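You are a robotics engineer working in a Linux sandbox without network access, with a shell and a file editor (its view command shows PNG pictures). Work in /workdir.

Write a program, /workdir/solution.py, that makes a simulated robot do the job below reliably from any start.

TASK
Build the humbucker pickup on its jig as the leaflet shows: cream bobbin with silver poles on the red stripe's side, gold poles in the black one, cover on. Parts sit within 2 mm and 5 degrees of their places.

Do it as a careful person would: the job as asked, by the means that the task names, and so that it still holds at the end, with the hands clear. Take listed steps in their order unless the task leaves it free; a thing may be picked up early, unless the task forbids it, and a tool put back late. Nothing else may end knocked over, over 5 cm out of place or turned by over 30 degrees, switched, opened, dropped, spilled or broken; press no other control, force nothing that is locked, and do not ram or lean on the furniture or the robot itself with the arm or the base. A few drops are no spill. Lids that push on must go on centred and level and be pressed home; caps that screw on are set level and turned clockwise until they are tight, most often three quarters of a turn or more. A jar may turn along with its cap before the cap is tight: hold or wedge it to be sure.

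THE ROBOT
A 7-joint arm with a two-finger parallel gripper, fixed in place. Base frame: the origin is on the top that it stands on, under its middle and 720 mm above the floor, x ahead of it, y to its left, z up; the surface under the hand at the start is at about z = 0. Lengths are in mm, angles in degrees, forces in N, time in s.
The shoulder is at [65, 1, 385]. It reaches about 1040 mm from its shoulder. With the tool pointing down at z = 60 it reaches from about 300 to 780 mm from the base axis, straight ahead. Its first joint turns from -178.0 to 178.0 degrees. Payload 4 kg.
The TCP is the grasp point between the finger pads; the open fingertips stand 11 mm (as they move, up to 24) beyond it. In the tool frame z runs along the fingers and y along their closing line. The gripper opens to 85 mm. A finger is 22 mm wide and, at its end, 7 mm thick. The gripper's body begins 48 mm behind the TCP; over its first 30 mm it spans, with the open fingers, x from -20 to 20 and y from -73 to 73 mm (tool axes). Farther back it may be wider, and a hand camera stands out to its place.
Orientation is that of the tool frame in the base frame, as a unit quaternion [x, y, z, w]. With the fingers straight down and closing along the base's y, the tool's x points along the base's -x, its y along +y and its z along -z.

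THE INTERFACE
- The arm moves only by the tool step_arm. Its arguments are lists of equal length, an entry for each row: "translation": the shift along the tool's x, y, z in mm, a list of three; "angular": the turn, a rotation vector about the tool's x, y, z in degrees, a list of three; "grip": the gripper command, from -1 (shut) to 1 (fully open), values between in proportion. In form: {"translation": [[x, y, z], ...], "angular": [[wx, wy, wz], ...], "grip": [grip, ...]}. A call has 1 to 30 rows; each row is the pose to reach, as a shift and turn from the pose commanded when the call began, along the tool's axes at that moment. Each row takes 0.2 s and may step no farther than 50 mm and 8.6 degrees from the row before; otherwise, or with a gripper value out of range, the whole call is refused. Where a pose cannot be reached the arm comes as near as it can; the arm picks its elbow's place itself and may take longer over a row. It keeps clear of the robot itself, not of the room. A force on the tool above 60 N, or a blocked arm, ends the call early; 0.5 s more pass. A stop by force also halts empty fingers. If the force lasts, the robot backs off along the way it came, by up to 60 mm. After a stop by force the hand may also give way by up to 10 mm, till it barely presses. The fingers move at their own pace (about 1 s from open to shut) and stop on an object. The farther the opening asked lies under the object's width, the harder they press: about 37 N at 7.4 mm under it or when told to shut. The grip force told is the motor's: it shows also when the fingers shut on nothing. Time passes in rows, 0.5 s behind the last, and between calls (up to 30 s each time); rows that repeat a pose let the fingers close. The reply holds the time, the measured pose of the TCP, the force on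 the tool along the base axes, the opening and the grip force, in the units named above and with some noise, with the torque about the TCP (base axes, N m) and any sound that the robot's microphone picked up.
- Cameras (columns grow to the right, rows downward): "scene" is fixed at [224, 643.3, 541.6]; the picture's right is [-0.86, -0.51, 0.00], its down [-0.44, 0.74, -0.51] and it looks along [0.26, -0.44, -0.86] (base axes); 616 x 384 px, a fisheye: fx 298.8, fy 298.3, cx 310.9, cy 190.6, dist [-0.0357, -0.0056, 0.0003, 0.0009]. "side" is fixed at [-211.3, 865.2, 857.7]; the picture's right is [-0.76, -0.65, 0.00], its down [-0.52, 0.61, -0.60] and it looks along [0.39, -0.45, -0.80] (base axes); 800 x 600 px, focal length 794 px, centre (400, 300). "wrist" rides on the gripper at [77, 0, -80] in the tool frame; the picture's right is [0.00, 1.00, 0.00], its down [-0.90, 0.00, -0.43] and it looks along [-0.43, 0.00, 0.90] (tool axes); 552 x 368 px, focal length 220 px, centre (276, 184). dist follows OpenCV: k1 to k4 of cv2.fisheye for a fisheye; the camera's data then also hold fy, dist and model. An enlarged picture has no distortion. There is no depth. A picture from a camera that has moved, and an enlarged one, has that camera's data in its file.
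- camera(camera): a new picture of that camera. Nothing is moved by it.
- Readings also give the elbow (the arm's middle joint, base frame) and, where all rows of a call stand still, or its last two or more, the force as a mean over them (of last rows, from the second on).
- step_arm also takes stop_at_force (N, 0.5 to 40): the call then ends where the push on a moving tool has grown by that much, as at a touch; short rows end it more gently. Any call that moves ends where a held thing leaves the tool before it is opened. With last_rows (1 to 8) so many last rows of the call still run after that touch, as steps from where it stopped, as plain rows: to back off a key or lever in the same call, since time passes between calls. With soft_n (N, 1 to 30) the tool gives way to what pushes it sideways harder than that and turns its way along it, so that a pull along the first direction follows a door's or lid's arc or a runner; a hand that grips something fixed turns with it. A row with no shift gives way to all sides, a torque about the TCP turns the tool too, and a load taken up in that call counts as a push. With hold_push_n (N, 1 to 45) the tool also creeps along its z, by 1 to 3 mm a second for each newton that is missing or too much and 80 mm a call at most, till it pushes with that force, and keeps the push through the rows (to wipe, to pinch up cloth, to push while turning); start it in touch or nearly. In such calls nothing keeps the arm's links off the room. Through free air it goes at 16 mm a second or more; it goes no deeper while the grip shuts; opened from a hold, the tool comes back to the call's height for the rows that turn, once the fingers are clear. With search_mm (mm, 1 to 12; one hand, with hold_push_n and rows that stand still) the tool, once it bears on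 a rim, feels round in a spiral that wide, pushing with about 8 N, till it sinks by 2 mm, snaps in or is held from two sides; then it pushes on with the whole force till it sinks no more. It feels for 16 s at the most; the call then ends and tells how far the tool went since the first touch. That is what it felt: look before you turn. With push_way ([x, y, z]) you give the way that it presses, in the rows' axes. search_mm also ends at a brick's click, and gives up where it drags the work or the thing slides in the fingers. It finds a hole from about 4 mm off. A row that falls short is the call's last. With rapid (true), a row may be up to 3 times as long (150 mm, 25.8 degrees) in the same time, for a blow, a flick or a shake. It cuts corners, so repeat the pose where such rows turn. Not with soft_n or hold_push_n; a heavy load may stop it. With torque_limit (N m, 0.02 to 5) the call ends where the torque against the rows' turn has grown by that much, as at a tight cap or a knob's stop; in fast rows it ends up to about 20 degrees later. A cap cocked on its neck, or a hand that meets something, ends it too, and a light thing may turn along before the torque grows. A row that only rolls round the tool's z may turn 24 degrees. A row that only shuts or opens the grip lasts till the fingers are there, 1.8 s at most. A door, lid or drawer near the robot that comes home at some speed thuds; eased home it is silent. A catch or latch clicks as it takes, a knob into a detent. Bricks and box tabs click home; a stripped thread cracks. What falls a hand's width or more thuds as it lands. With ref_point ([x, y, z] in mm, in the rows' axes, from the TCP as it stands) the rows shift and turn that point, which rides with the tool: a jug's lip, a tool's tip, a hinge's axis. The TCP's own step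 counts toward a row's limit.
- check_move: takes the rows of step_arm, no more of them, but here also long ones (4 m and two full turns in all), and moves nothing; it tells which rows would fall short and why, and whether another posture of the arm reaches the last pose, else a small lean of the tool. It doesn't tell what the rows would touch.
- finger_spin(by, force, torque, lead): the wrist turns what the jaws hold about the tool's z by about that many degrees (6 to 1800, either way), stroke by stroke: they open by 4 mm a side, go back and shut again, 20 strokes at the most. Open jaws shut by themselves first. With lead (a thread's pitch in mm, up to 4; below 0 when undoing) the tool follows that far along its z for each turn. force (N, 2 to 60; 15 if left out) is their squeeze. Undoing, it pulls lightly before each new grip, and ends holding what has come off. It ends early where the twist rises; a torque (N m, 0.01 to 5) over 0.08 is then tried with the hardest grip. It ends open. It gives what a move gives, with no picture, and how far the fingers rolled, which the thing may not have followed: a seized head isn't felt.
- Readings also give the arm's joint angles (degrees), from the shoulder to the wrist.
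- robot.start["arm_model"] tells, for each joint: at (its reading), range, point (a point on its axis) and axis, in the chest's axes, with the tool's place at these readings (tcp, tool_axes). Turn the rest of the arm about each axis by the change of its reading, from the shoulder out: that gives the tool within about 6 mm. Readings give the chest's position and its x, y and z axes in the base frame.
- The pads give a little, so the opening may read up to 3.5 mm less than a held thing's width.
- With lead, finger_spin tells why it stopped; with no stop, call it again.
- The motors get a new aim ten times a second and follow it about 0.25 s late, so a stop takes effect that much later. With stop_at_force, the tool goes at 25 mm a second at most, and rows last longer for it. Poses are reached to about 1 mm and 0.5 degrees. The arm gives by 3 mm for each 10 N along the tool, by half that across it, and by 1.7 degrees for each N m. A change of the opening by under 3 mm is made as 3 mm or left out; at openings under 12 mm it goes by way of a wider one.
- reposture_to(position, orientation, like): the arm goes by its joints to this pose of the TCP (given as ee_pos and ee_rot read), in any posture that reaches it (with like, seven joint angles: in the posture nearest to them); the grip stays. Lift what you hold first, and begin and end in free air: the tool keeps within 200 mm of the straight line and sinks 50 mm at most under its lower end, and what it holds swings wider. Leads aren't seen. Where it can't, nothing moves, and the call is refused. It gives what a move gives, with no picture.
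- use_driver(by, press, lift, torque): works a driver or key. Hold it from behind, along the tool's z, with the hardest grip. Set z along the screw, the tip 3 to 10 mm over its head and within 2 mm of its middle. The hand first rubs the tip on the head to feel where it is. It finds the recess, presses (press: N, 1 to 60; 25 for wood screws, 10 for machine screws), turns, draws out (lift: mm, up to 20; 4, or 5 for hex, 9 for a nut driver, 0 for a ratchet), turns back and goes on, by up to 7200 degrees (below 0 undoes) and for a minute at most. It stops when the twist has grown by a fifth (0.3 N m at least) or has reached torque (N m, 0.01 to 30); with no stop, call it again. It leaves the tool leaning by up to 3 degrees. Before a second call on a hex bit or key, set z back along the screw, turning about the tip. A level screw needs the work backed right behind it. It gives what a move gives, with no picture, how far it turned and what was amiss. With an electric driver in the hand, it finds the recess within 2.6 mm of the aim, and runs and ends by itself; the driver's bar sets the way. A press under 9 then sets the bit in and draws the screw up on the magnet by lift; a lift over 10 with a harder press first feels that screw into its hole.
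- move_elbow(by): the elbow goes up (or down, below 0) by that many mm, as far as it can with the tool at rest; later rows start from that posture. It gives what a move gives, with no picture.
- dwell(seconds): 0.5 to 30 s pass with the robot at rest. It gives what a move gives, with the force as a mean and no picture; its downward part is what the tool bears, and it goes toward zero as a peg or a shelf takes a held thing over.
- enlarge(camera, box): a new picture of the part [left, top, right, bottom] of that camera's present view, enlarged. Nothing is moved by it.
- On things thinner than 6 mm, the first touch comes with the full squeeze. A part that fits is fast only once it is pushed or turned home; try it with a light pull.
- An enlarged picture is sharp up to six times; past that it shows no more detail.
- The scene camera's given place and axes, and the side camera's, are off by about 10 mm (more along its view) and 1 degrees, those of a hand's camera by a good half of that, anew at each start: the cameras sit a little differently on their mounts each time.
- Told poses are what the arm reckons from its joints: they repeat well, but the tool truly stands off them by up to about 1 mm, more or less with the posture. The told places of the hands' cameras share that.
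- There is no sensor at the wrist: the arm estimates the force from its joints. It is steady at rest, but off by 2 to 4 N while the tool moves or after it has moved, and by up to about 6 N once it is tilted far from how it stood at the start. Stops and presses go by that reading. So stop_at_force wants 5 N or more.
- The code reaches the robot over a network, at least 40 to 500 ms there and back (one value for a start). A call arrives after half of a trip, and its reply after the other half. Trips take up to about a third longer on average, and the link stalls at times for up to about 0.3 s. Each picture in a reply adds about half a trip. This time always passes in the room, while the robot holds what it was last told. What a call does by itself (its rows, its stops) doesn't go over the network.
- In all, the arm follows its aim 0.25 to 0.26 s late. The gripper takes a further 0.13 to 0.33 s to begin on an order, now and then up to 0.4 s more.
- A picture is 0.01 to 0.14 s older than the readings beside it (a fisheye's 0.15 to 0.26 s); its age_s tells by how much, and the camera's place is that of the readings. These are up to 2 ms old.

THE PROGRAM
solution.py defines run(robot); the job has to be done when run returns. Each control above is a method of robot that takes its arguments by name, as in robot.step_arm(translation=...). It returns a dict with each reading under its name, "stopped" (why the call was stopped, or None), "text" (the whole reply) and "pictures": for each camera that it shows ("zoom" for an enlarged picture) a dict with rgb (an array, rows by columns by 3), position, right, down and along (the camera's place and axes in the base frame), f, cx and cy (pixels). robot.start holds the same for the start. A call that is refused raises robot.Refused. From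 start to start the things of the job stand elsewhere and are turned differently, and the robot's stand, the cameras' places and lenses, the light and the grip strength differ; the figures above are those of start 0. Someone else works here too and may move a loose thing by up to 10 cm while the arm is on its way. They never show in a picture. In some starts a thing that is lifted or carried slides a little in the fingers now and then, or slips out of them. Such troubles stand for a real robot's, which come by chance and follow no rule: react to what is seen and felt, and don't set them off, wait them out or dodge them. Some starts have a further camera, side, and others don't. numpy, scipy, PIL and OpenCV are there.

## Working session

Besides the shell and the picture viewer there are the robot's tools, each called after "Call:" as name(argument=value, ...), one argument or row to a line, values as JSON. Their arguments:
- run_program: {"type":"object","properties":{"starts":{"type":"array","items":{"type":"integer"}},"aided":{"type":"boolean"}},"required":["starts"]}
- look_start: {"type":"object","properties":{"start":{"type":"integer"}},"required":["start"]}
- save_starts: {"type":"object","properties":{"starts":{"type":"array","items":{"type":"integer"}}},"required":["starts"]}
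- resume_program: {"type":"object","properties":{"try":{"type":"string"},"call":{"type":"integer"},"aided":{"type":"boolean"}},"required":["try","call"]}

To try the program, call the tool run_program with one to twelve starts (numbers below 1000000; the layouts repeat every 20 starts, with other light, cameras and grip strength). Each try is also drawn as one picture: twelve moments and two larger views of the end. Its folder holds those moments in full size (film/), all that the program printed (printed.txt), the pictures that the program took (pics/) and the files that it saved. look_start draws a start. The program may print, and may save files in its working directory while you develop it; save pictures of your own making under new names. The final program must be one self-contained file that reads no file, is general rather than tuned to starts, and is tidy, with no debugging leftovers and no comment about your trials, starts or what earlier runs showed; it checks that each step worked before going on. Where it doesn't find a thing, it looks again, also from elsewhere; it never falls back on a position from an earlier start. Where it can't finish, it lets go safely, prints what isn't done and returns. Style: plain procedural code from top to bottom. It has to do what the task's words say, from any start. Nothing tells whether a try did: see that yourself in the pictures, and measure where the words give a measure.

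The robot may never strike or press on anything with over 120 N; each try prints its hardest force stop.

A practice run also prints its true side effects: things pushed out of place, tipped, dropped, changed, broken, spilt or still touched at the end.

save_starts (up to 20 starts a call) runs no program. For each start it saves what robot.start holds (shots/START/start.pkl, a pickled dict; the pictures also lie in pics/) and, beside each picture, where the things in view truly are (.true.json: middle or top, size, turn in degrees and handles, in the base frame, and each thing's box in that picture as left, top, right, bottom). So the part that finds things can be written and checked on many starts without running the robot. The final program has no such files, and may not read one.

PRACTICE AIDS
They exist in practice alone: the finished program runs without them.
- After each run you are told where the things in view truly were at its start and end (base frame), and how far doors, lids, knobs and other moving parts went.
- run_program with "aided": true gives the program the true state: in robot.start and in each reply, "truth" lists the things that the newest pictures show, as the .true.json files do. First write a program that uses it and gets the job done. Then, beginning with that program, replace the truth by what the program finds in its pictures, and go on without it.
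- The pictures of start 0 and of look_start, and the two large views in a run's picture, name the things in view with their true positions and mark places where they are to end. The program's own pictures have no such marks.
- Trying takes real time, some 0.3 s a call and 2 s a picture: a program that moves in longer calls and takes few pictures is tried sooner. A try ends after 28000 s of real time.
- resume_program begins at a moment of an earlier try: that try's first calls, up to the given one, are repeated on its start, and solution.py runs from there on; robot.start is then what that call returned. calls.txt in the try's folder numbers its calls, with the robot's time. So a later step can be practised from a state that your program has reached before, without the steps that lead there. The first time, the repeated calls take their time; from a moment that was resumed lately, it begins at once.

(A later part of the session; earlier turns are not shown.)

```bash
cd /workdir && ls && ls src && wc -l src/* && cat build.sh
```

```text
build.sh
data.py
dev_common.py
dev_job.py
dev_survey.py
dev_t.py
ed.py
good_017.py
good_017_dev.py
jd.py
lay.py
lg.sh
lib.py
m.png
m1.py
m2.py
m3.py
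meas.py
mont.py
mv.py
mv2.py
pics
runs
shots
solution.py
src
start0
t1.py
t10.py
t11.py
t12.py
t13.py
t14.py
t15.py
t2.py
t3.py
t4.py
t5.py
t6.py
t7.py
t8.py
t9.py
x1.npy
1_geometry.py
2_outlines.py
3_vision.py
4_room.py
5_motion.py
6_station.py
7_parts.py
8_planning.py
9_job.py
  109 src/1_geometry.py
  115 src/2_outlines.py
  242 src/3_vision.py
  132 src/4_room.py
  254 src/5_motion.py
  131 src/6_station.py
  244 src/7_parts.py
  132 src/8_planning.py
  342 src/9_job.py
 1701 total
#!/bin/bash
# build.sh [dev files...]: solution.py = src/* + dev files; lib.py = src/* alone
cd /workdir; cat src/*.py | python3 -c "import sys;print(sys.stdin.read().rstrip())" > lib.py; cat lib.py "$@" > solution.py; python3 -c "import solution"
```

```bash
cd /workdir && cat src/1_geometry.py src/2_outlines.py src/3_vision.py
```

```text
"""Builds the humbucker pickup on its jig: baseplate, bobbins, silver poles, gold poles, cover.

Lengths are in mm and angles in degrees. A pose is a 4 x 4 matrix in the base frame. A part's
frame lies in the middle of its top face, with x along its length and z up out of that face.
Things are found by fitting their outlines to the edges in the hand camera's pictures.
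"""
from collections import namedtuple
from functools import lru_cache
from heapq import heapify, heappop, heappush
from itertools import product
from types import SimpleNamespace

import cv2
import numpy as np
from numpy.linalg import inv, norm
from scipy.optimize import least_squares
from scipy.spatial.transform import Rotation

# ---------------------------------------------------------------- the kit

SIZE = {"plate": (89.0, 45.8, 3.1), "bobbin": (86.4, 21.0, 14.2),
        "pole": (9.5, 9.5, 19.1), "cover": (91.0, 48.3, 16.0)}
HOLES_X = (-28.8, -9.6, 9.6, 28.8)
ROW_Y, PIN_X, EAR_X = 11.15, 39.15, 51.25
BOARD_TOP, RACK_TOP, RACK_FLOOR, JIG_BASE, JIG_TOP = 9.0, 18.0, 13.0, 20.2, 29.3
RACK_AT, JIG_AT, SLATS_AT = (-175, -52), (0, -10), ((135.2, -60), (194.8, -60))
RACK_HOLES = [(RACK_AT[0] + x, RACK_AT[1] + y) for x in (-54, -18, 18, 54) for y in (-21, 21)]
LEAFLET_WIDTH, LEAFLET_HEIGHT, LEAFLET_LEAN = 420, 265, 20

# The leaflet's steps: name, shape, and the place of the top face in the jig's frame (stripe at -y).
Step = namedtuple("Step", "name shape place")
STEPS = [Step("baseplate", "plate", (0, 0, 32.4)),
         Step("cream bobbin", "bobbin", (0, -ROW_Y, 46.6)),
         Step("black bobbin", "bobbin", (0, ROW_Y, 46.6)),
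         *(Step("silver pole", "pole", (x, -ROW_Y, 51.5)) for x in HOLES_X),
         *(Step("gold pole", "pole", (x, ROW_Y, 51.5)) for x in HOLES_X),
         Step("cover", "cover", (0, 0, 48.6))]

# ---------------------------------------------------------------- the robot

SHOULDER = np.array([60.0, 0.0, 385.0])
WRIST_TO_TCP = 310.0
CAMERA_AT = np.array([77.0, 0.0, -80.0])
FULL_OPENING = 85.0


class Trouble(Exception):
    """A step did not go as planned."""


# ---------------------------------------------------------------- poses

def shift(x=0.0, y=0.0, z=0.0):
    pose = np.eye(4)
    pose[:3, 3] = x, y, z
    return pose


def turn(x=0.0, y=0.0, z=0.0):
    """The pose that turns by this rotation vector."""
    pose = np.eye(4)
    pose[:3, :3] = cv2.Rodrigues(np.radians([x, y, z], dtype=float))[0]
    return pose


def from_vector(vector):
    return shift(*vector[:3]) @ turn(*vector[3:6])


def to_vector(pose):
    return np.r_[pose[:3, 3], Rotation.from_matrix(pose[:3, :3]).as_rotvec(degrees=True)]


def apply(pose, points):
    return np.asarray(points, float) @ pose[:3, :3].T + pose[:3, 3]


def wrap(angle):
    return (angle + 180) % 360 - 180


def yaw_of(pose):
    return np.degrees(np.arctan2(pose[1, 0], pose[0, 0]))


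def tilt_of(pose):
    """The angle between the pose's z axis and the vertical, either way up."""
    return np.degrees(np.arccos(min(1.0, abs(pose[2, 2]))))


def alike(pose, other, distance, angle):
    return norm(pose[:3, 3] - other[:3, 3]) < distance and norm(to_vector(inv(pose) @ other)[3:]) < angle


def middle_of(shape, pose):
    return apply(pose, (0, 0, -SIZE[shape][2] / 2))


def pointing_down(point, yaw):
    return shift(*point) @ turn(z=yaw) @ turn(x=180)


def align(source, target):
    """The least turn that takes one unit vector to another."""
    axis = np.cross(source, target)
    angle = np.degrees(np.arctan2(norm(axis), np.dot(source, target)))
    return turn(*(axis / max(norm(axis), 1e-9) * angle))


# ---------------------------------------------------------------- outlines
# An outline has a row for each sample of an edge: its point and its direction.

def segment(start, end, count):
    start, end = np.array(start, float), np.array(end, float)
    along = (np.arange(count) + 0.5)[:, None] / count
    return np.c_[start + along * (end - start), np.tile((end - start) / norm(end - start), (count, 1))]


def arc(x, y, z, radius, count, first=0, last=360):
    angle = np.radians(first + (np.arange(count) + 0.5) / count * (last - first))
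    cos, sin = np.cos(angle), np.sin(angle)
    return np.c_[x + radius * cos, y + radius * sin, np.full(count, z), -sin, cos, np.zeros(count)]


def rectangle(x, y, z, length, width, corner, spacing):
    a, b = length / 2, width / 2
    sides = [((corner - a, -b), (a - corner, -b)), ((a, corner - b), (a, b - corner)),
             ((a - corner, b), (corner - a, b)), ((-a, b - corner), (-a, corner - b))]
    return np.vstack([segment((x + p[0], y + p[1], z), (x + q[0], y + q[1], z),
                              max(3, int(norm(np.subtract(p, q)) / spacing))) for p, q in sides])


def stadium(z, radius):
    return np.vstack([segment((-32.7 * s, -radius * s, z), (32.7 * s, -radius * s, z), 16) for s in (1, -1)]
                     + [arc(32.7 * s, 0, z, radius, 12, -90 * s, 180 - 90 * s) for s in (1, -1)])


def faces_eye(rim, eye):
    """How squarely the upright wall under each sample of an anticlockwise rim faces the eye."""
    return (eye[0] - rim[:, 0]) * rim[:, 4] - (eye[1] - rim[:, 1]) * rim[:, 3]


def silhouette(rim, depth, eye):
    """A block's outline against its background: where a wall is in view, it is the wall's foot."""
    rim = rim.copy()
    rim[faces_eye(rim, eye) > 0, 2] -= depth
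    return rim


JIG_RIM = rectangle(0, 0, JIG_BASE - 0.3, 150, 90, 4, 5)
JIG_STRIPE = rectangle(0, -37.1, JIG_BASE, 91.0, 9.5, 1, 2.5)
JIG_PLATFORM = rectangle(0, 0, JIG_TOP, 115.5, 29.3, 2, 5)
BOARD_RIM = rectangle(0, 0, BOARD_TOP, 520, 200, 4, 12)
RACK_RIM = rectangle(*RACK_AT, RACK_TOP, 140.3, 75, 5, 6)
PLATE_RIM = np.vstack(
    [segment((-40 * s, -22.9 * s, 0), (40 * s, -22.9 * s, 0), 16) for s in (1, -1)]
    + [segment((44.5 * s, a * s, 0), (44.5 * s, (a + 12) * s, 0), 5) for s in (1, -1) for a in (-19, 7)]
    + [arc(EAR_X * s, 0, 0, 5.3, 10, -90 * s, 180 - 90 * s) for s in (1, -1)]
    + [segment((x, y, 0), (x - np.sign(y) * 5, y, 0), 3)
       for x, y in ((46, -5.3), (51, 5.3), (-51, -5.3), (-46, 5.3))])
PLATE_HOLES = np.vstack([arc(EAR_X * s, 0, 0, 2.3, 12) for s in (1, -1)])
BOBBIN_FACE = np.vstack([stadium(0, 10.5)] + [arc(PIN_X * s, 0, 0, 1.75, 8) for s in (1, -1)]
                        + [arc(x, 0, 0, 4.9, 16) for x in HOLES_X])
WINDING_FOOT = stadium(-12.6, 9.3)
COVER_RIM = rectangle(0, 0, 0, 91, 48.3, 4, 3.5)
COVER_HOLES = np.vstack([arc(x, y, 0, 5.2, 12) for x in HOLES_X for y in (-ROW_Y, ROW_Y)])
POLE_RADIUS, POLE_FACE, CHAMFER = 4.75, 4.05, 0.75
POLE_RING = arc(0, 0, 0, 1, 24)
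POLE_TOP = np.vstack([arc(0, 0, 0, POLE_FACE, 32), arc(0, 0, -CHAMFER, POLE_RADIUS, 32)])


def pole_outline(eye):
    """The edges of a chamfered cylinder that can be seen from the eye."""
    length = SIZE["pole"][2]
    outward = POLE_RING[:, :3]
    edges = []
    for end, up in ((0.0, 1.0), (-length, -1.0)):
        axis = np.array([0, 0, up])
        bevel = (outward + axis) / np.sqrt(2)
        for radius, z, face in ((POLE_FACE, end, axis), (POLE_RADIUS, end - up * CHAMFER, outward)):
            points = outward * radius + [0, 0, z]
            seen = np.maximum(((eye - points) * bevel).sum(1), ((eye - points) * face).sum(1)) > 0
            edges.append(np.c_[points, POLE_RING[:, 3:]][seen])
    spread = np.degrees(np.arccos(POLE_RADIUS / max(norm(eye[:2]), POLE_RADIUS)))
    return np.vstack(edges + [pole_lines(eye, (-spread, spread), 14)])


def pole_lines(eye, angles, count):
    """Lines along a pole's side, at these angles from where it faces the eye."""
    angles = np.arctan2(eye[1], eye[0]) + np.radians(np.repeat(angles, count))
    lines = np.zeros((len(angles), 6))
    lines[:, 0], lines[:, 1], lines[:, 5] = POLE_RADIUS * np.cos(angles), POLE_RADIUS * np.sin(angles), 1
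    lines[:, 2] = np.resize(np.linspace(-1.7, 1.7 - SIZE["pole"][2], count), len(angles))
    return lines


def outline(shape, eye):
    """The edges to look for from this eye, both in the shape's own frame.

    A shape is a name, or a list of names with their poses."""
    if isinstance(shape, list):
        return np.vstack([transformed(pose, outline(piece, apply(inv(pose), eye))) for piece, pose in shape])
    if shape == "streaks":
        return pole_lines(eye, (-45, -22, 0, 22, 45), 8)
    if shape == "pole top":
        return POLE_TOP
    if shape == "pole":
        return pole_outline(eye)
    if shape == "bobbin":
        return np.vstack([BOBBIN_FACE, WINDING_FOOT[faces_eye(WINDING_FOOT, eye) > 0.18 * eye[2]]])
    if shape == "plate":
        return np.vstack([silhouette(PLATE_RIM, 2.8, eye), PLATE_HOLES])
    if shape == "cover":
        return np.vstack([silhouette(COVER_RIM, 15.7, eye), COVER_HOLES])
    if shape == "board":
        return np.vstack([BOARD_RIM, silhouette(RACK_RIM, RACK_TOP - BOARD_TOP, eye)])
    base = np.vstack([silhouette(JIG_RIM, JIG_BASE - BOARD_TOP - 0.5, eye), JIG_STRIPE])
    return np.vstack([base, JIG_PLATFORM]) if shape == "bare jig" else base


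def transformed(pose, edges):
    return np.c_[apply(pose, edges[:, :3]), edges[:, 3:] @ pose[:3, :3].T]


# ---------------------------------------------------------------- pictures

def make_view(picture, mount=np.eye(4), tool=None, opening=None):
    """A picture with its camera's pose; mount corrects the told pose, tool places the fingers."""
    told = shift(*picture["position"])
    axes = np.array([picture["right"], picture["down"], picture["along"]], float).T
    told[:3, :3] = Rotation.from_matrix(axes).as_matrix()
    rgb = np.asarray(picture["rgb"], np.float32)
    logs = np.log(cv2.GaussianBlur(rgb, (0, 0), 0.8) + 25)
    mixing = np.array([[0.33, 0.33, 0.33], [0.7, 0, -0.7], [-0.6, 1.2, -0.6]], np.float32)
    return SimpleNamespace(
        rgb=rgb, tones=logs @ mixing.T, told=told, pose=told @ mount, tool=tool, opening=opening,
        focal=np.array([picture["f"], picture.get("fy", picture["f"])]),
        centre=np.array([picture["cx"], picture["cy"]]) - 0.5,
        fisheye=picture["dist"] if picture.get("model") == "fisheye" else None)


def to_pixels(view, points):
    """Where points given in the camera's frame lie in the picture."""
    flat = points[..., :2] / np.maximum(points[..., 2:], 1.0)
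    if view.fisheye is not None:
        radius = np.maximum(norm(flat, axis=-1, keepdims=True), 1e-9)
        angle = np.arctan(radius)
        flat = flat / radius * angle * np.polyval([*view.fisheye[::-1], 1], angle ** 2)
    return view.centre + view.focal * flat


def sample(image, pixels, border=cv2.BORDER_REPLICATE):
    grid = np.clip(pixels, -1e4, 1e4).astype(np.float32).reshape(len(pixels), -1, 2)
    values = cv2.remap(image, grid, None, cv2.INTER_LINEAR, borderMode=border)
    return values.reshape(*pixels.shape[:-1], -1)


def tip_reach(opening):
    """How far the fingertips stand beyond the TCP."""
    return float(np.interp(opening, [10, 21, 46, 65, 85], [24.2, 24.0, 21.5, 17.7, 11.0]))


@lru_cache
def finger_boxes(opening):
    """The fingers and the gripper's body, as pairs of corners in the tool's frame."""
    tip, y = tip_reach(opening), opening / 2
    one = [((-11, y, tip - 38), (11, y + 7, tip)),
           ((-11, y + 7, tip - 38), (11, y + 13, tip - 13)),
           ((-14, y, tip - 62), (14, y + 30, tip - 36))]
    other = [((low[0], -high[1], low[2]), (high[0], -low[1], high[2])) for low, high in one]
    return np.array(one + other + [((-20, -52 - y / 2, -80), (20, 52 + y / 2, -42))], float)


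def in_sight(view, points):
    """Which of these points (base frame) lie in the picture and are not hidden by the hand."""
    pixels = to_pixels(view, apply(inv(view.pose), points))
    seen = ((pixels > 3) & (pixels < np.array(view.rgb.shape[1::-1]) - 4)).all(-1)
    if view.tool is not None:
        into = inv(view.tool)
        eye, boxes = apply(into, view.pose[:3, 3]), finger_boxes(view.opening)
        rays = apply(into, points)[..., None, :] - eye + 1e-9
        a, b = (boxes[:, 0] - 0.7 - eye) / rays, (boxes[:, 1] + 0.7 - eye) / rays
        seen &= (np.maximum(np.minimum(a, b).max(-1), 0) > np.minimum(np.maximum(a, b).min(-1), 1)).all(-1)
    return seen


def colour_at(view, points):
    """The median colour of those of the points that are in sight, or None."""
    points = points[in_sight(view, points)]
    if len(points) < 3:
        return None
    return np.median(sample(view.rgb, to_pixels(view, apply(inv(view.pose), points))), axis=0)


# ---------------------------------------------------------------- fitting an outline

def visible_edges(view, shape, pose, hidden=None):
    """The shape's edges that this view can show, in the shape's frame, and their share of all."""
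    eye = apply(inv(pose), view.pose[:3, 3])
    edges = outline(shape, eye)
    rays = edges[:, :3] - eye
    endwise = np.abs((rays * edges[:, 3:]).sum(1)) / norm(rays, axis=1) > 0.97
    points = apply(pose, edges[:, :3])
    keep = in_sight(view, points) & ~endwise
    if hidden is not None:
        keep &= ~hidden(view.pose[:3, 3], points)
    return edges[keep], keep.mean()


def edge_profiles(view, edges, offsets):
    """The picture's contrast across and along each edge (camera frame) at these offsets in pixels."""
    pixels = to_pixels(view, edges[:, :3])
    along = to_pixels(view, edges[:, :3] + 0.01 * edges[:, 3:]) - pixels
    along /= np.maximum(norm(along, axis=1, keepdims=True), 1e-9)
    across = along[:, ::-1] * [1, -1]
    grid = pixels[:, None] + offsets[:, None] * across[:, None]

    def tones(sideways, lengthways):
        return sample(view.tones, grid + (sideways * across + lengthways * along)[:, None])

    a, b, c, d = tones(0.8, 1), tones(0.8, -1), tones(-0.8, 1), tones(-0.8, -1)
    return pixels, across, norm(a + b - c - d, axis=2) / 2, 0.8 * norm(a + c - b - d, axis=2) / 2


def nearest_edges(view, edges, reach):
    """For each edge sample: the likeliest picture edge within reach, its normal and a weight."""
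    span = max(1.5, reach * view.focal[0] / np.median(edges[:, 2]))
    offsets = np.linspace(-span, span, 2 * int(min(np.ceil(span * 1.5), 20)) + 1)
    pixels, across, crosswise, lengthwise = edge_profiles(view, edges, offsets)
    contrast = np.maximum(crosswise - lengthwise, 0)
    before, here, after = contrast[:, :-2], contrast[:, 1:-1], contrast[:, 2:]
    merit = np.sqrt(here) * (here >= before) * (here >= after) * np.exp(-(offsets[1:-1] / span) ** 2)
    best = np.arange(len(edges)), merit.argmax(1)
    bend = np.minimum(before[best] - 2 * here[best] + after[best], -1e-6)
    fraction = np.clip((before[best] - after[best]) / (2 * bend), -0.5, 0.5)
    found = offsets[1:-1][best[1]] + fraction * (offsets[1] - offsets[0])
    weight = here[best] ** 2 / (here[best] ** 2 + 0.03 ** 2) * (merit[best] > 0)
    return pixels + found[:, None] * across, across, weight


def support(shape, pose, views, hidden=None):
    """How well the pictures bear out the outline, in all its directions: 0 for chance, 1 at best."""
    scores = []
    for view in views:
        edges, share = visible_edges(view, shape, pose, hidden)
        if share < 0.35:
            continue
        edges = transformed(inv(view.pose) @ pose, edges)
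        slack = max(0.7, 0.25 * view.focal[0] / np.median(edges[:, 2]))
        _, across, *contrasts = edge_profiles(view, edges, np.array([-slack, 0, slack]))
        crosswise, lengthwise = np.square(contrasts).mean(2)
        agreement = (crosswise - lengthwise) / (crosswise + lengthwise + 0.04 ** 2)
        alike = np.abs(across @ across.T) > 0.8
        scores.append((agreement.mean() + (alike @ agreement / np.maximum(alike.sum(1), 1)).min()) / 2)
    return float(np.mean(scores)) if scores else 0.0


def fit(shape, guess, views, spread, reaches, frame=None, hidden=None):
    """The pose near this guess that lays the shape's outline on the pictures' edges, and its support.

    spread holds the expected shifts along and turns about the axes of frame (the guess's own);
    reaches tells, round by round, how far from the outline an edge is looked for."""
    frame = guess if frame is None else frame
    local = inv(frame) @ guess
    steps = np.diag(spread)[np.array(spread) > 0]
    change = np.zeros(len(steps))
    for reach in reaches:
        poses = np.array([frame @ from_vector(nudged @ steps) @ local
                          for nudged in [change, *(change + 0.01 * np.eye(len(steps)))]])
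        errors, slopes, weights = [], [], []
        for view in views:
            edges, _ = visible_edges(view, shape, poses[0], hidden)
            if len(edges) < 8:
                continue
            seen_at = inv(view.pose) @ poses
            targets, across, weight = nearest_edges(view, transformed(seen_at[0], edges), reach)
            points = edges[:, :3] @ seen_at[:, :3, :3].transpose(0, 2, 1) + seen_at[:, None, :3, 3]
            misses = ((to_pixels(view, points) - targets) * across).sum(2) * points[0, :, 2] / view.focal[0]
            errors.append(misses[0])
            slopes.append((misses[1:] - misses[0]).T / 0.01)
            weights.append(weight)
        if not errors:
            break
        errors, slopes, weights = np.concatenate(errors), np.vstack(slopes), np.concatenate(weights)
        step = np.zeros(len(steps))
        for width in (reach, 0.7 * reach, 0.5 * reach, 0.5 * reach):
            trust = weights / (1 + ((errors + slopes @ step) / width) ** 2) ** 2 / (0.3 + 0.5 * reach) ** 2
            step = -np.linalg.solve(slopes.T @ (trust[:, None] * slopes) + np.eye(len(steps)),
                                    slopes.T @ (trust * errors) + change)
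        change = change + step
    pose = frame @ from_vector(change @ steps) @ local
    return pose, support(shape, pose, views, hidden)


def best_fit(shape, guesses, views, spread, reaches, frame=None, hidden=None):
    """The fit from the first guess, unless another guess leads to a clearly better one."""
    best = fit(shape, guesses[0], views, spread, reaches, frame, hidden)
    to_beat = best[1] + 0.12
    for guess in guesses[1:]:
        if to_beat > 0.8:
            break
        other = fit(shape, guess, views, spread, reaches, frame, hidden)
        if other[1] > to_beat:
            best, to_beat = other, other[1]
    return best


# ---------------------------------------------------------------- searching a plane

def plan_grid(frame, half_size, step, z):
    """A level grid of points (base frame) round the origin of frame."""
    x, y = (np.arange(-int(half / step), int(half / step) + 1) * step for half in half_size)
    grid = apply(frame, np.stack([*np.meshgrid(x, y), np.zeros((len(y), len(x)))], axis=-1))
    grid[..., 2] = z
    return grid


def plan_view(view, image, grid):
    """The image as it would look from above if all of it lay at the grid's height."""
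    local = apply(inv(view.pose), grid)
    ratio = norm(grid[0, 1] - grid[0, 0]) * view.focal[0] / max(np.median(local[..., 2]), 50)
    if ratio > 1.3:
        image = cv2.GaussianBlur(image, (0, 0), 0.4 * ratio)
    seen = cv2.resize(in_sight(view, grid[::4, ::4]).astype(np.float32), grid.shape[1::-1]) > 0.99
    return sample(image, to_pixels(view, local)), seen


def edge_field(view, grid):
    """Edge strength times the doubled direction of the gradient, as complex numbers on the grid."""
    tones, seen = plan_view(view, view.tones, grid)
    slope = (cv2.Sobel(tones, cv2.CV_32F, 1, 0) + 1j * cv2.Sobel(tones, cv2.CV_32F, 0, 1)) / 4
    field = (slope ** 2).sum(2)
    return field / (np.abs(field) + 0.06 ** 2) * seen, seen


def softened(field, sigma):
    return cv2.GaussianBlur(field.real, (0, 0), sigma) + 1j * cv2.GaussianBlur(field.imag, (0, 0), sigma)


def match(field, edges, step, yaws):
    """For each grid point, the best agreement of the outline with the field, and the yaw for it."""
    radius = int(norm(edges[:, :2], axis=1).max() / step) + 2
    size = [cv2.getOptimalDFTSize(n + radius) for n in np.maximum(field.shape, radius + 2)]
    spectrum = np.fft.fft2(field.astype(np.complex64), size)
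    best, best_yaw = np.full(field.shape, -1.0), np.zeros(field.shape)
    for yaw in yaws:
        turned = transformed(turn(z=yaw), edges)
        cells = np.round(-turned[:, :2] / step).astype(int)
        kernel = np.zeros(size, np.complex64)
        np.add.at(kernel, (cells[:, 1], cells[:, 0]), -(turned[:, 3] - 1j * turned[:, 4]) ** 2 / len(edges))
        score = np.fft.ifft2(spectrum * np.fft.fft2(kernel)).real[:field.shape[0], :field.shape[1]]
        best_yaw[score > best] = yaw
        best = np.maximum(best, score)
    return best, best_yaw


def peaks(score, spacing, least, most):
    """The highest grid points, at least spacing cells apart."""
    score, found = score.astype(np.float32), []
    while len(found) < most and score.max() > least:
        row, column = np.unravel_index(score.argmax(), score.shape)
        found.append((row, column))
        cv2.circle(score, (int(column), int(row)), int(spacing), -1, -1)
    return found
```

```bash
cd /workdir && cat src/4_room.py src/5_motion.py src/6_station.py
```

```text
# ---------------------------------------------------------------- what stands in the hand's way

def block(top, size, rounding=0.0):
    """An obstacle: the pose of its top face, its size, and the radius of its upright edges."""
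    middle, half = top @ shift(z=-size[2] / 2), np.array(size) / 2
    return SimpleNamespace(into=inv(middle), half=half, rounding=rounding,
                           top=middle[2, 3] + np.abs(middle[2, :3]) @ half)


def part_blocks(shape, pose):
    blocks = [block(pose, SIZE[shape], {"pole": POLE_RADIUS, "bobbin": 10.5}.get(shape, 2.0))]
    if shape == "plate":
        blocks.append(block(pose, (113, 10.6, 3.1), 5))
        blocks += [block(pose @ shift(x, y, 10), (3, 3, 10), 1.5)
                   for x in (-PIN_X, PIN_X) for y in (-ROW_Y, ROW_Y)]
    return blocks


def fixtures(cell):
    """The table, the board with its rack and slats, the jig and the leaflet."""
    blocks = [block(np.eye(4), (4000, 4000, 100))]
    if cell.board is not None:
        blocks += [block(cell.board @ shift(z=BOARD_TOP), (520, 200, BOARD_TOP)),
                   block(cell.board @ shift(*RACK_AT, RACK_TOP), (140.3, 75, 9)),
                   block(cell.jig @ shift(z=JIG_BASE), (150, 90, JIG_BASE - BOARD_TOP)),
                   block(cell.jig @ shift(z=JIG_TOP), (115.5, 29.3, JIG_TOP - JIG_BASE))]
        blocks += [block(cell.board @ shift(*slat, RACK_TOP), (7.4, 28.8, 9)) for slat in SLATS_AT]
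        blocks += [block(cell.jig @ shift(x, 0, 38), (4, 4, 9), 2) for x in (-EAR_X, EAR_X)]
    if cell.leaflet is not None:
        slant = LEAFLET_HEIGHT / np.cos(np.radians(LEAFLET_LEAN))
        face = cell.leaflet @ turn(x=90 - LEAFLET_LEAN) @ shift(0, slant / 2, 4)
        blocks.append(block(face, (LEAFLET_WIDTH + 16, slant + 10, 90)))
    return blocks


def obstacles(cell, without=None):
    parts = [part for part in cell.loose + cell.built if part is not without]
    return fixtures(cell) + [b for part in parts for b in part_blocks(part.shape, part.pose)]


def distances(blocks, points):
    """How far each point is from the nearest block; negative inside one."""
    nearest = np.full(points.shape[:-1], np.inf)
    for b in blocks:
        over = np.abs(apply(b.into, points)) - b.half
        x, y = over[..., 0] + b.rounding, over[..., 1] + b.rounding
        side = np.hypot(np.maximum(x, 0), np.maximum(y, 0)) + np.minimum(np.maximum(x, y), 0) - b.rounding
        gap = np.hypot(np.maximum(side, 0), np.maximum(over[..., 2], 0))
        nearest = np.minimum(nearest, gap + np.minimum(np.maximum(side, over[..., 2]), 0))
    return nearest


def box_points(low, high, spacing):
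    axes = [np.linspace(a, b, int(np.ceil((b - a) / spacing)) + 1) for a, b in zip(low, high)]
    points = np.stack(np.meshgrid(*axes), axis=-1).reshape(-1, 3)
    return points[(np.isclose(points, low) | np.isclose(points, high)).any(1)]


@lru_cache
def hand_balls(opening, spacing=4.0):
    """The hand as balls in the tool's frame: rows of centre and radius."""
    groups = []
    for index, (low, high) in enumerate(finger_boxes(opening)):
        pad = index in (0, 3)
        groups.append((box_points(low, high, spacing if pad else 2.5 * spacing), 0 if pad else 2))
    camera = apply(shift(*CAMERA_AT) @ turn(y=-25.5), box_points((-13, -13, -26), (13, 13, 0), 13))
    groups += [(camera, 8), (box_points((40, -46, -170), (78, 46, -118), 24), 10),
               (box_points((-58, -18, -145), (-40, 18, -105), 24), 10),
               (np.array([(0, 0, z) for z in range(-330, -100, 20)]), 56)]
    return np.vstack([np.c_[points, np.full(len(points), radius)] for points, radius in groups])


def load_balls(shape, in_hand, spacing=10.0):
    length, width, height = SIZE[shape]
    length = 113 if shape == "plate" else length
    points = box_points((-length / 2, -width / 2, -height), (length / 2, width / 2, 0), spacing)
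    return np.c_[apply(in_hand, points), np.zeros(len(points))]


def clearance(blocks, balls, poses):
    """The least gap between the balls and the blocks over these tool poses, up to 30 mm."""
    poses = np.asarray(poses).reshape(-1, 4, 4)
    points = (balls[:, :3] @ poses[:, :3, :3].transpose(0, 2, 1) + poses[:, None, :3, 3]).reshape(-1, 3)
    radii = np.tile(balls[:, 3], len(poses))
    soles, least = points[:, 2] - radii, 30.0
    for b in blocks:
        near = soles < b.top + least
        if near.any():
            least = min(least, (distances([b], points[near]) - radii[near]).min())
    return float(least)


def hidden_by(parts):
    """A test for the points that these parts hide from an eye."""
    blocks = [b for part in parts for b in part_blocks(part.shape, part.pose)[:2]]

    def hidden(eye, points):
        rays = (eye - points) / norm(eye - points, axis=1, keepdims=True)
        return distances(blocks, points[:, None] + np.arange(2, 80, 2.5)[:, None] * rays[:, None]).min(1) < 0.5

    return hidden


def floor_height(cell, points):
    """The height of the fixed surface under each of these points."""
    on_board, on_jig = apply(inv(cell.board), points)[..., :2], apply(inv(cell.jig), points)[..., :2]
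    height = np.zeros(points.shape[:-1])
    for place, half, top in ((on_board, (260, 100), BOARD_TOP), (on_board - RACK_AT, (70, 37.5), RACK_TOP),
                             *((on_board - slat, (3.7, 14.4), RACK_TOP) for slat in SLATS_AT),
                             (on_jig, (75, 45), JIG_BASE), (on_jig, (57.7, 14.6), JIG_TOP)):
        height[(np.abs(place) < half).all(-1)] = top
    for hole in RACK_HOLES:
        height[norm(on_board - hole, axis=-1) < 3] = RACK_FLOOR
    return height


def covered_height(cell, points):
    """The height of the top of the baseplate, bobbin or cover over each point; 0 where there is none."""
    height = np.zeros(points.shape[:-1])
    for part in cell.loose + cell.built:
        if part.shape != "pole":
            plan = shift(*middle_of(part.shape, part.pose)) @ turn(z=yaw_of(part.pose))
            inside = (np.abs(apply(inv(plan), points)[..., :2]) < np.array(SIZE[part.shape][:2]) / 2).all(-1)
            height[inside] = np.maximum(height[inside], round(part.pose[2, 3]))
    return height


def behind_leaflet(cell, points):
    local = apply(inv(cell.leaflet), points)
    return (local[..., 1] > -3) & (np.abs(local[..., 0]) < LEAFLET_WIDTH / 2 + 10)


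# ---------------------------------------------------------------- moving

def note(cell, reply):
    """Keeps the readings of a reply."""
    cell.tool = shift(*reply["ee_pos"])
    cell.tool[:3, :3] = Rotation.from_quat(reply["ee_rot"]).as_matrix()
    cell.reading = reply
    return reply


def as_rows(cell, poses):
    rows = np.array([to_vector(inv(cell.aim) @ pose) for pose in poses])
    for before, row in zip(rows, rows[1:]):
        if norm(row[3:] - before[3:]) > 180:
            row[3:] *= 1 - 360 / max(norm(row[3:]), 1e-6)
    return dict(translation=rows[:, :3].tolist(), angular=rows[:, 3:].tolist(),
                grip=[2 * cell.opening / FULL_OPENING - 1] * len(rows))


def send(cell, poses, **options):
    """Runs the poses as rows and tells why they were stopped, if they were.

    Rows count from the commanded pose, which is not told: it is carried along and averaged with
    the readings, which scatter round it."""
    for first in range(0, len(poses), 20):
        chunk = poses[first:first + 20]
        reply = note(cell, cell.robot.step_arm(**as_rows(cell, chunk), **options))
        miss = to_vector(inv(chunk[-1]) @ cell.tool)
        unloaded = norm(reply["force"]) < 7
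        fell_short = norm(miss[:3]) > (4 if unloaded else 20) or norm(miss[3:]) > 4
        if reply["stopped"] or fell_short or "hold_push_n" in options:
            cell.aim, cell.readings = cell.tool, 1
            return reply["stopped"] or ("the arm fell short" if fell_short else None)
        cell.readings += 1
        cell.aim = chunk[-1] @ from_vector(miss * max(0.15, 1 / cell.readings) * unloaded)
    return None


def line_to(start, goal, step, swing=6.0):
    change = to_vector(inv(start) @ goal)
    count = int(np.ceil(max(norm(change[:3]) / step, norm(change[3:]) / swing, 1e-6)))
    return [start @ from_vector(change * (k + 1) / count) for k in range(count)]


def glide(cell, goal, step=12.0, **options):
    """Goes straight to a pose near by."""
    return send(cell, line_to(cell.aim, goal, step) + [goal], **options)


def set_opening(cell, opening):
    cell.opening = float(np.clip(opening, 0, FULL_OPENING))
    if abs(cell.reading["grip_width"] - cell.opening) > 1:
        send(cell, [cell.aim] * 4)


def rise(cell, height):
    """Backs straight up until the TCP is at least this high."""
    if cell.aim[2, 3] < height:
        glide(cell, shift(z=height - cell.aim[2, 3]) @ cell.aim, 25)


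def to_polar(pose):
    """Radius, bearing and height of the TCP, the tool's lean, and its yaw from straight outward."""
    x, y, z = pose[:3, 3] - [*SHOULDER[:2], 0]
    bearing = np.degrees(np.arctan2(y, x))
    local = turn(z=-bearing) @ pose
    lean = align(np.array([0.0, 0.0, -1.0]), local[:3, 2])
    return np.r_[np.hypot(x, y), bearing, z, to_vector(lean)[3:5], yaw_of(inv(lean) @ local)]


def from_polar(polar):
    radius, bearing, z, lean_x, lean_y, yaw = polar
    return (shift(*SHOULDER[:2]) @ turn(z=bearing) @ shift(radius, 0, z) @ turn(lean_x, lean_y)
            @ pointing_down((0, 0, 0), yaw))


def strain(pose, slack=0.0):
    """How awkward the pose is for the arm: 0 when easy, infinite when out of reach."""
    stretch = norm(apply(pose, (0, 0, -WRIST_TO_TCP)) - SHOULDER)
    _, _, _, lean_x, lean_y, yaw = to_polar(pose)
    if not 262 - slack < stretch < 716 + slack or abs(yaw) > 155 + slack:
        return np.inf
    return (max(0, 290 - stretch, stretch - 690) / 30 + max(0, abs(yaw) + abs(lean_x) / 2 - 90) / 30
            + max(0, -lean_y - 30) * max(0, stretch - 600) / 3000)


def sweep(start, goal, step):
    """The poses on a way round the shoulder, on which the wrist never passes its stop."""
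    a, b = to_polar(start), to_polar(goal)
    change = b - a
    length = norm([change[0], np.radians(change[1]) * max(a[0], b[0]), change[2]])
    swing = norm(change[3:5]) + abs(change[5]) + abs(change[1])
    count = int(np.ceil(max(length / step, swing / 7.5, 1e-6)))
    return [from_polar(a + change * (k + 1) / count) for k in range(count)]


def route(cell, goal):
    """The lowest free way to the goal, as rows; None if there is none."""
    start, blocks = cell.aim, obstacles(cell)
    balls = hand_balls(round(cell.reading["grip_width"]), 8)
    if cell.held:
        balls = np.vstack([balls, load_balls(cell.held.shape, cell.held.in_hand)])
    needed = min(9.0, clearance(blocks, balls, [start, goal]) - 0.7)
    step = 22 if cell.held else 40
    front = np.zeros(3) if cell.board is None else -cell.board[:3, 1]
    lowest = min(start[2, 3], goal[2, 3])
    for rise, pull in product((None, 0, 15, 30, 50, 80, 130, 220), (0, 60, 130)):
        if rise is None and (pull or cell.held or lowest < 100):
            continue
        stops = [start, goal]
        if rise is not None:
            level = max(start[2, 3], goal[2, 3], lowest + rise)
            raised = [shift(z=level - end[2, 3]) @ end for end in stops]
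            stops = [start, raised[0], *[shift(*front * pull) @ end for end in raised], raised[1], goal]
        legs = [(a, b) for a, b in zip(stops, stops[1:]) if not np.allclose(a, b, atol=1e-3)]
        checked = [goal] + [pose for a, b in legs for pose in sweep(a, b, 12)]
        if all(strain(pose, 12) < np.inf or norm(pose - start) < 60 for pose in checked) \
                and clearance(blocks, balls, checked) > needed:
            return [pose for a, b in legs for pose in sweep(a, b, step) + [b]] or [goal]
    return None


def arm_can(cell, poses):
    """Asks the robot whether it gets through these poses."""
    stride = int(np.ceil(len(poses) / 28))
    try:
        return "fall short" not in cell.robot.check_move(**as_rows(cell, poses[::-stride][::-1]))["text"]
    except cell.robot.Refused:
        return False


def swing_to(cell, bearing):
    """Turns the arm to this bearing, high over the bench; over the robot's mast if that is in the way."""
    rise(cell, 340)
    away = to_polar(cell.aim)[1]
    away += 30 * np.sign(away - bearing)
    past = np.clip(bearing, away - 80, away + 80)
    over = [(420, away, 340, 0, 0, 0), (460, away, 1050, 0, -90, 0), (460, past, 1050, 0, -90, 0),
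            (420, past, 340, 0, 0, 0)]
    for polars in ([(420, bearing, 340, 0, 0, 0)], over):
        stops = [cell.aim] + [from_polar(polar) for polar in polars]
        rows = [pose for a, b in zip(stops, stops[1:]) for pose in sweep(a, b, 40) + [b]]
        if arm_can(cell, rows):
            send(cell, rows)
            return


def raise_elbow(cell):
    """Brings an elbow that has swung aside back over the arm, where it leaves the wrist most room."""
    arm = apply(cell.tool, (0, 0, -WRIST_TO_TCP)) - SHOULDER
    elbow = np.array(cell.reading["elbow"]) - SHOULDER
    side = np.cross(arm, (0, 0, 1))
    if abs(elbow @ side) > 0.5 * norm(np.cross(arm, elbow)) * norm(side) / norm(arm):
        note(cell, cell.robot.move_elbow(by=150))
        cell.aim, cell.readings = cell.tool, 1


def travel(cell, plans):
    """Goes to the stop of the first plan that the arm can follow to its goal, and returns that plan."""
    raise_elbow(cell)
    barred = []
    for plan in plans:
        if any(alike(plan.goal, goal, 25, 7) for goal in barred):
            continue
        rows = route(cell, plan.stop)
        if rows is not None and arm_can(cell, rows + [plan.goal]):
            stopped = send(cell, rows + [plan.stop])
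            if stopped:
                raise Trouble(f"a move was stopped: {stopped}")
            return plan
        barred.append(plan.goal)
        if len(barred) == 30:
            break
    raise Trouble("no free way was found")


def cheapest(plans, surcharge):
    """The plans in the order of their cost plus a surcharge, which is worked out only where needed."""
    queue = [(plan.cost, index, False) for index, plan in enumerate(plans)]
    heapify(queue)
    while queue and queue[0][0] < np.inf:
        cost, index, complete = heappop(queue)
        if complete:
            yield plans[index]
        else:
            heappush(queue, (cost + surcharge(plans[index]), index, True))


# ---------------------------------------------------------------- looking

def hand_camera(cell, tool):
    """A stand-in for the view that the hand's camera has at this tool pose."""
    return SimpleNamespace(**{**vars(cell.lens), "pose": tool @ TOLD_MOUNT @ cell.mount,
                              "tool": tool, "opening": cell.reading["grip_width"]})


TOLD_MOUNT = shift(*CAMERA_AT) @ turn(y=-25.47) @ turn(z=90)


def snap(cell, corners):
    """A picture from the hand's camera, enlarged so that these points fill it."""
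    camera = hand_camera(cell, cell.tool)
    size = np.array(camera.rgb.shape[1::-1], float)
    pixels = np.clip(to_pixels(camera, apply(inv(camera.pose), corners)) + 0.5, 0, size)
    half = size / 2 * np.clip((np.ptp(pixels, axis=0) / size).max(), 1 / 6, 1)
    middle = np.clip((pixels.min(0) + pixels.max(0)) / 2, half, size - half)
    box = np.r_[middle - half, middle + half].round(1).tolist()
    view = make_view(cell.robot.enlarge(camera="wrist", box=box)["pictures"]["zoom"], cell.mount,
                     opening=cell.reading["grip_width"])
    view.tool = view.told @ inv(TOLD_MOUNT)
    return view


def corners_of(frame, half_size):
    return apply(frame, [(x * half_size[0], y * half_size[1], 0) for x in (-1, 1) for y in (-1, 1)])


def viewpoints(cell, corners, offset, yaws):
    """Plans for tool poses, easiest first, that show the corners from about this offset to their middle."""
    middle = corners.mean(0)
    outward = np.r_[middle[:2] - SHOULDER[:2], 0]
    outward /= norm(outward)
    plans = []
    for (rank, yaw), lean, move, farther in product(enumerate(yaws), (0, -12, 12, -24, 24),
                                                    (0, -0.2, 0.2, -0.4, 0.4), (1, 1.3, 1.7)):
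        facing = turn(*np.cross(outward, (0, 0, 1)) * lean) @ pointing_down((0, 0, 0), yaw)
        back = turn(z=yaw)[:3, 0] * 0.18 * offset[2]
        tool = shift(*middle + (offset + back + outward * move * offset[2]) * farther) @ facing @ shift(*-CAMERA_AT)
        cost = strain(tool) + rank * 0.3 + abs(lean) / 15 + abs(move) * 4 + (farther - 1) * 4
        plans.append(SimpleNamespace(cost=cost, stop=tool, goal=tool))
    blocks, balls = obstacles(cell), hand_balls(cell.opening, 8)

    def surcharge(plan):
        usable = in_sight(hand_camera(cell, plan.stop), corners).all() and clearance(blocks, balls, plan.stop) > 12
        return 0 if usable else np.inf

    return cheapest(plans, surcharge)


def look(cell, frame, half_size, offset, yaws):
    corners = corners_of(frame, half_size)
    travel(cell, viewpoints(cell, corners, np.array(offset, float), yaws))
    return snap(cell, corners)


def look_twice(cell, frame, half_size, height, slant=0.35):
    """Two views of a level patch, from over either end of it."""
    yaw = yaw_of(frame)
    yaws = sorted((yaw - 90, yaw + 90), key=lambda option: abs(wrap(option - yaw_of(cell.aim))))
    sides = sorted((-slant, slant), key=lambda side: norm(apply(frame, (side * height, 0, 0)) - cell.aim[:3, 3]))
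    return [look(cell, frame, half_size, frame[:3, 0] * side * height + (0, 0, height), yaws + [yaw, yaw + 180])
            for side in sides]


# ---------------------------------------------------------------- the jig, the board, the leaflet

STRIPE_POINTS = segment((-35, -37.1, JIG_BASE), (35, -37.1, JIG_BASE), 9)[:, :3]


def redness(view, jig):
    colour = colour_at(view, apply(jig, STRIPE_POINTS))
    return 0.0 if colour is None else (colour[0] - 2 * colour[1] + colour[2]) / (colour.sum() + 20)


def jig_candidates(view, frame, half_size, step):
    """Scores and poses of jig-like rectangles with a red stripe, the best first."""
    grid = plan_grid(frame, half_size, step, JIG_BASE)
    field = softened(edge_field(view, grid)[0], 0.8)
    score, yaws = match(field, np.vstack([JIG_RIM, JIG_STRIPE[::2], JIG_PLATFORM]), step, range(0, 360, 4))
    found = []
    for index in peaks(score, 8 / step, 0.15, 15):
        jig = shift(*grid[index][:2]) @ turn(z=yaw_of(frame) + yaws[index])
        red = max(redness(view, jig @ shift(y=y)) for y in (-4, 0, 4))
        if red > 0.15:
            found.append((score[index] + min(red, 0.35), jig))
    return sorted(found, key=lambda candidate: -candidate[0])


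def jig_guesses(cell):
    """Where the jig may be: from the first pictures, then from the hand's camera all round."""
    found = [candidate for picture in cell.robot.start["pictures"].values()
             for candidate in jig_candidates(make_view(picture), shift(250), (550, 750), 2.5)[:2]]
    for _, jig in sorted(found, key=lambda candidate: -candidate[0])[:3]:
        yield jig
    bearing = to_polar(cell.aim)[1]
    for target in sorted(range(-120, 121, 40), key=lambda option: abs(option - bearing)):
        swing_to(cell, target)
        frame = shift(*cell.aim[:2, 3]) @ turn(z=target)
        view = snap(cell, corners_of(frame, (250, 400)))
        for _, jig in jig_candidates(view, frame, (330, 450), 2.0)[:1]:
            yield jig


def find_leaflet(view, board):
    """The pose of the middle of the leaflet's front foot: the edge where wood turns to paper."""
    paper = np.log(view.rgb[..., 2] + 25)
    best = 0.0, board @ shift(0, 140)
    for yaw in np.arange(-20, 20.1, 0.5):
        frame = board @ shift(0, 180) @ turn(z=yaw)
        grid = plan_grid(frame, (400, 70), 2.0, 0.0)
        plan, seen = plan_view(view, paper, grid)
        step = np.clip(plan[3:, :, 0] - plan[:-3, :, 0], 0, 0.4) * seen[3:] * seen[:-3]
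        score = cv2.blur(step, (LEAFLET_WIDTH // 2, 2), borderType=cv2.BORDER_CONSTANT)
        row, column = np.unravel_index(score.argmax(), score.shape)
        if score[row, column] > max(best[0], 0.15):
            best = score[row, column], shift(*grid[row + 1, column]) @ turn(z=yaw_of(frame))
    return best[1]


def jig_in_view(view, guess):
    """The jig's pose in the frame of a camera whose own place is known only roughly."""
    results = []
    for _, jig in jig_candidates(view, guess, (115, 90), 1.2)[:2]:
        ray = apply(jig, (0, 0, JIG_BASE)) - view.pose[:3, 3]
        results += [fit("bare jig", shift(*ray / norm(ray) * depth) @ jig, [view], (6, 6, 10, 1.5, 1.5, 3),
                        (7, 5, 3, 2, 1.5, 1)) for depth in (0, -10, 10)]
    jig, quality = max(results, key=lambda result: result[1], default=(guess, 0))
    if quality < 0.5:
        raise Trouble("the jig is not clear in a picture")
    return inv(view.pose) @ jig


def calibrate(cell, views):
    """Finds the camera's true seat on the hand, and the jig, from views all round the jig."""
    corners = corners_of(shift(z=JIG_BASE), (75, 45))
    rays = [apply(jig_in_view(view, cell.jig), corners) for view in views]

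    def poses(change):
        return cell.mount @ from_vector(change), cell.jig @ shift(*change[6:8]) @ turn(z=change[8])

    def misses(change):
        mount, jig = poses(change)
        seen = [apply(inv(view.told @ mount) @ jig, corners) for view in views]
        off = [(a / a[:, 2:] - b / b[:, 2:])[:, :2] * b[:, 2:] for a, b in zip(seen, rays)]
        return np.r_[np.ravel(off), change[:6] / (6, 6, 8, 0.6, 0.6, 0.6)]

    result = least_squares(misses, np.zeros(9))
    if np.abs(result.fun[:-6]).max() > 3.5:
        raise Trouble("the views of the jig do not agree")
    cell.mount, cell.jig = poses(result.x)
    for view in views:
        view.pose = view.told @ cell.mount


def find_station(cell):
    """Finds the jig, the board and the leaflet, and calibrates the hand's camera on the jig."""
    set_opening(cell, FULL_OPENING)
    for guess in jig_guesses(cell):
        swing_to(cell, to_polar(guess)[1])
        try:
            yaw = yaw_of(guess)
            overview = look(cell, guess @ shift(0, 45), (300, 165), guess[:3, 1] * 10 + (0, 0, 400),
                            (yaw - 90, yaw + 90))
            seen = jig_candidates(overview, guess, (150, 120), 1.5)
            if not seen or seen[0][0] < 0.6:
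                continue
            cell.jig = seen[0][1]
            cell.board = cell.jig @ shift(*np.negative(JIG_AT))
            cell.leaflet = find_leaflet(overview, cell.board)
            bearing = to_polar(cell.jig)[1]
            side = np.sign(to_polar(cell.aim)[5])
            views = [look(cell, cell.jig @ shift(z=JIG_BASE), (90, 60), (0, 0, 185),
                          [bearing + side * (yaw + more) for more in (0, -20, 20)]) for yaw in (120, 40, -40, -120)]
            views += look_twice(cell, cell.jig @ shift(z=JIG_BASE), (90, 60), 240, 0.7)
            calibrate(cell, views + [overview])
            cell.board = fit("board", cell.jig @ shift(*np.negative(JIG_AT)), [overview],
                             (10, 10, 0, 0, 0, 3), (8, 5, 3, 2, 1.5))[0]
            cell.leaflet = find_leaflet(overview, cell.board)
            return
        except Trouble:
            cell.jig = cell.board = cell.leaflet = None
    raise Trouble("the jig was not found")


def new_cell(robot):
    """All that is known of the workplace."""
    cell = SimpleNamespace(robot=robot, opening=FULL_OPENING, readings=1, mount=np.eye(4),
                           lens=make_view(robot.start["pictures"]["wrist"]),
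                           jig=None, board=None, leaflet=None, loose=[], built=[], held=None,
                           surveys=0, mishaps=[], doubt=None)
    note(cell, robot.start)
    cell.aim = cell.tool
    return cell
```

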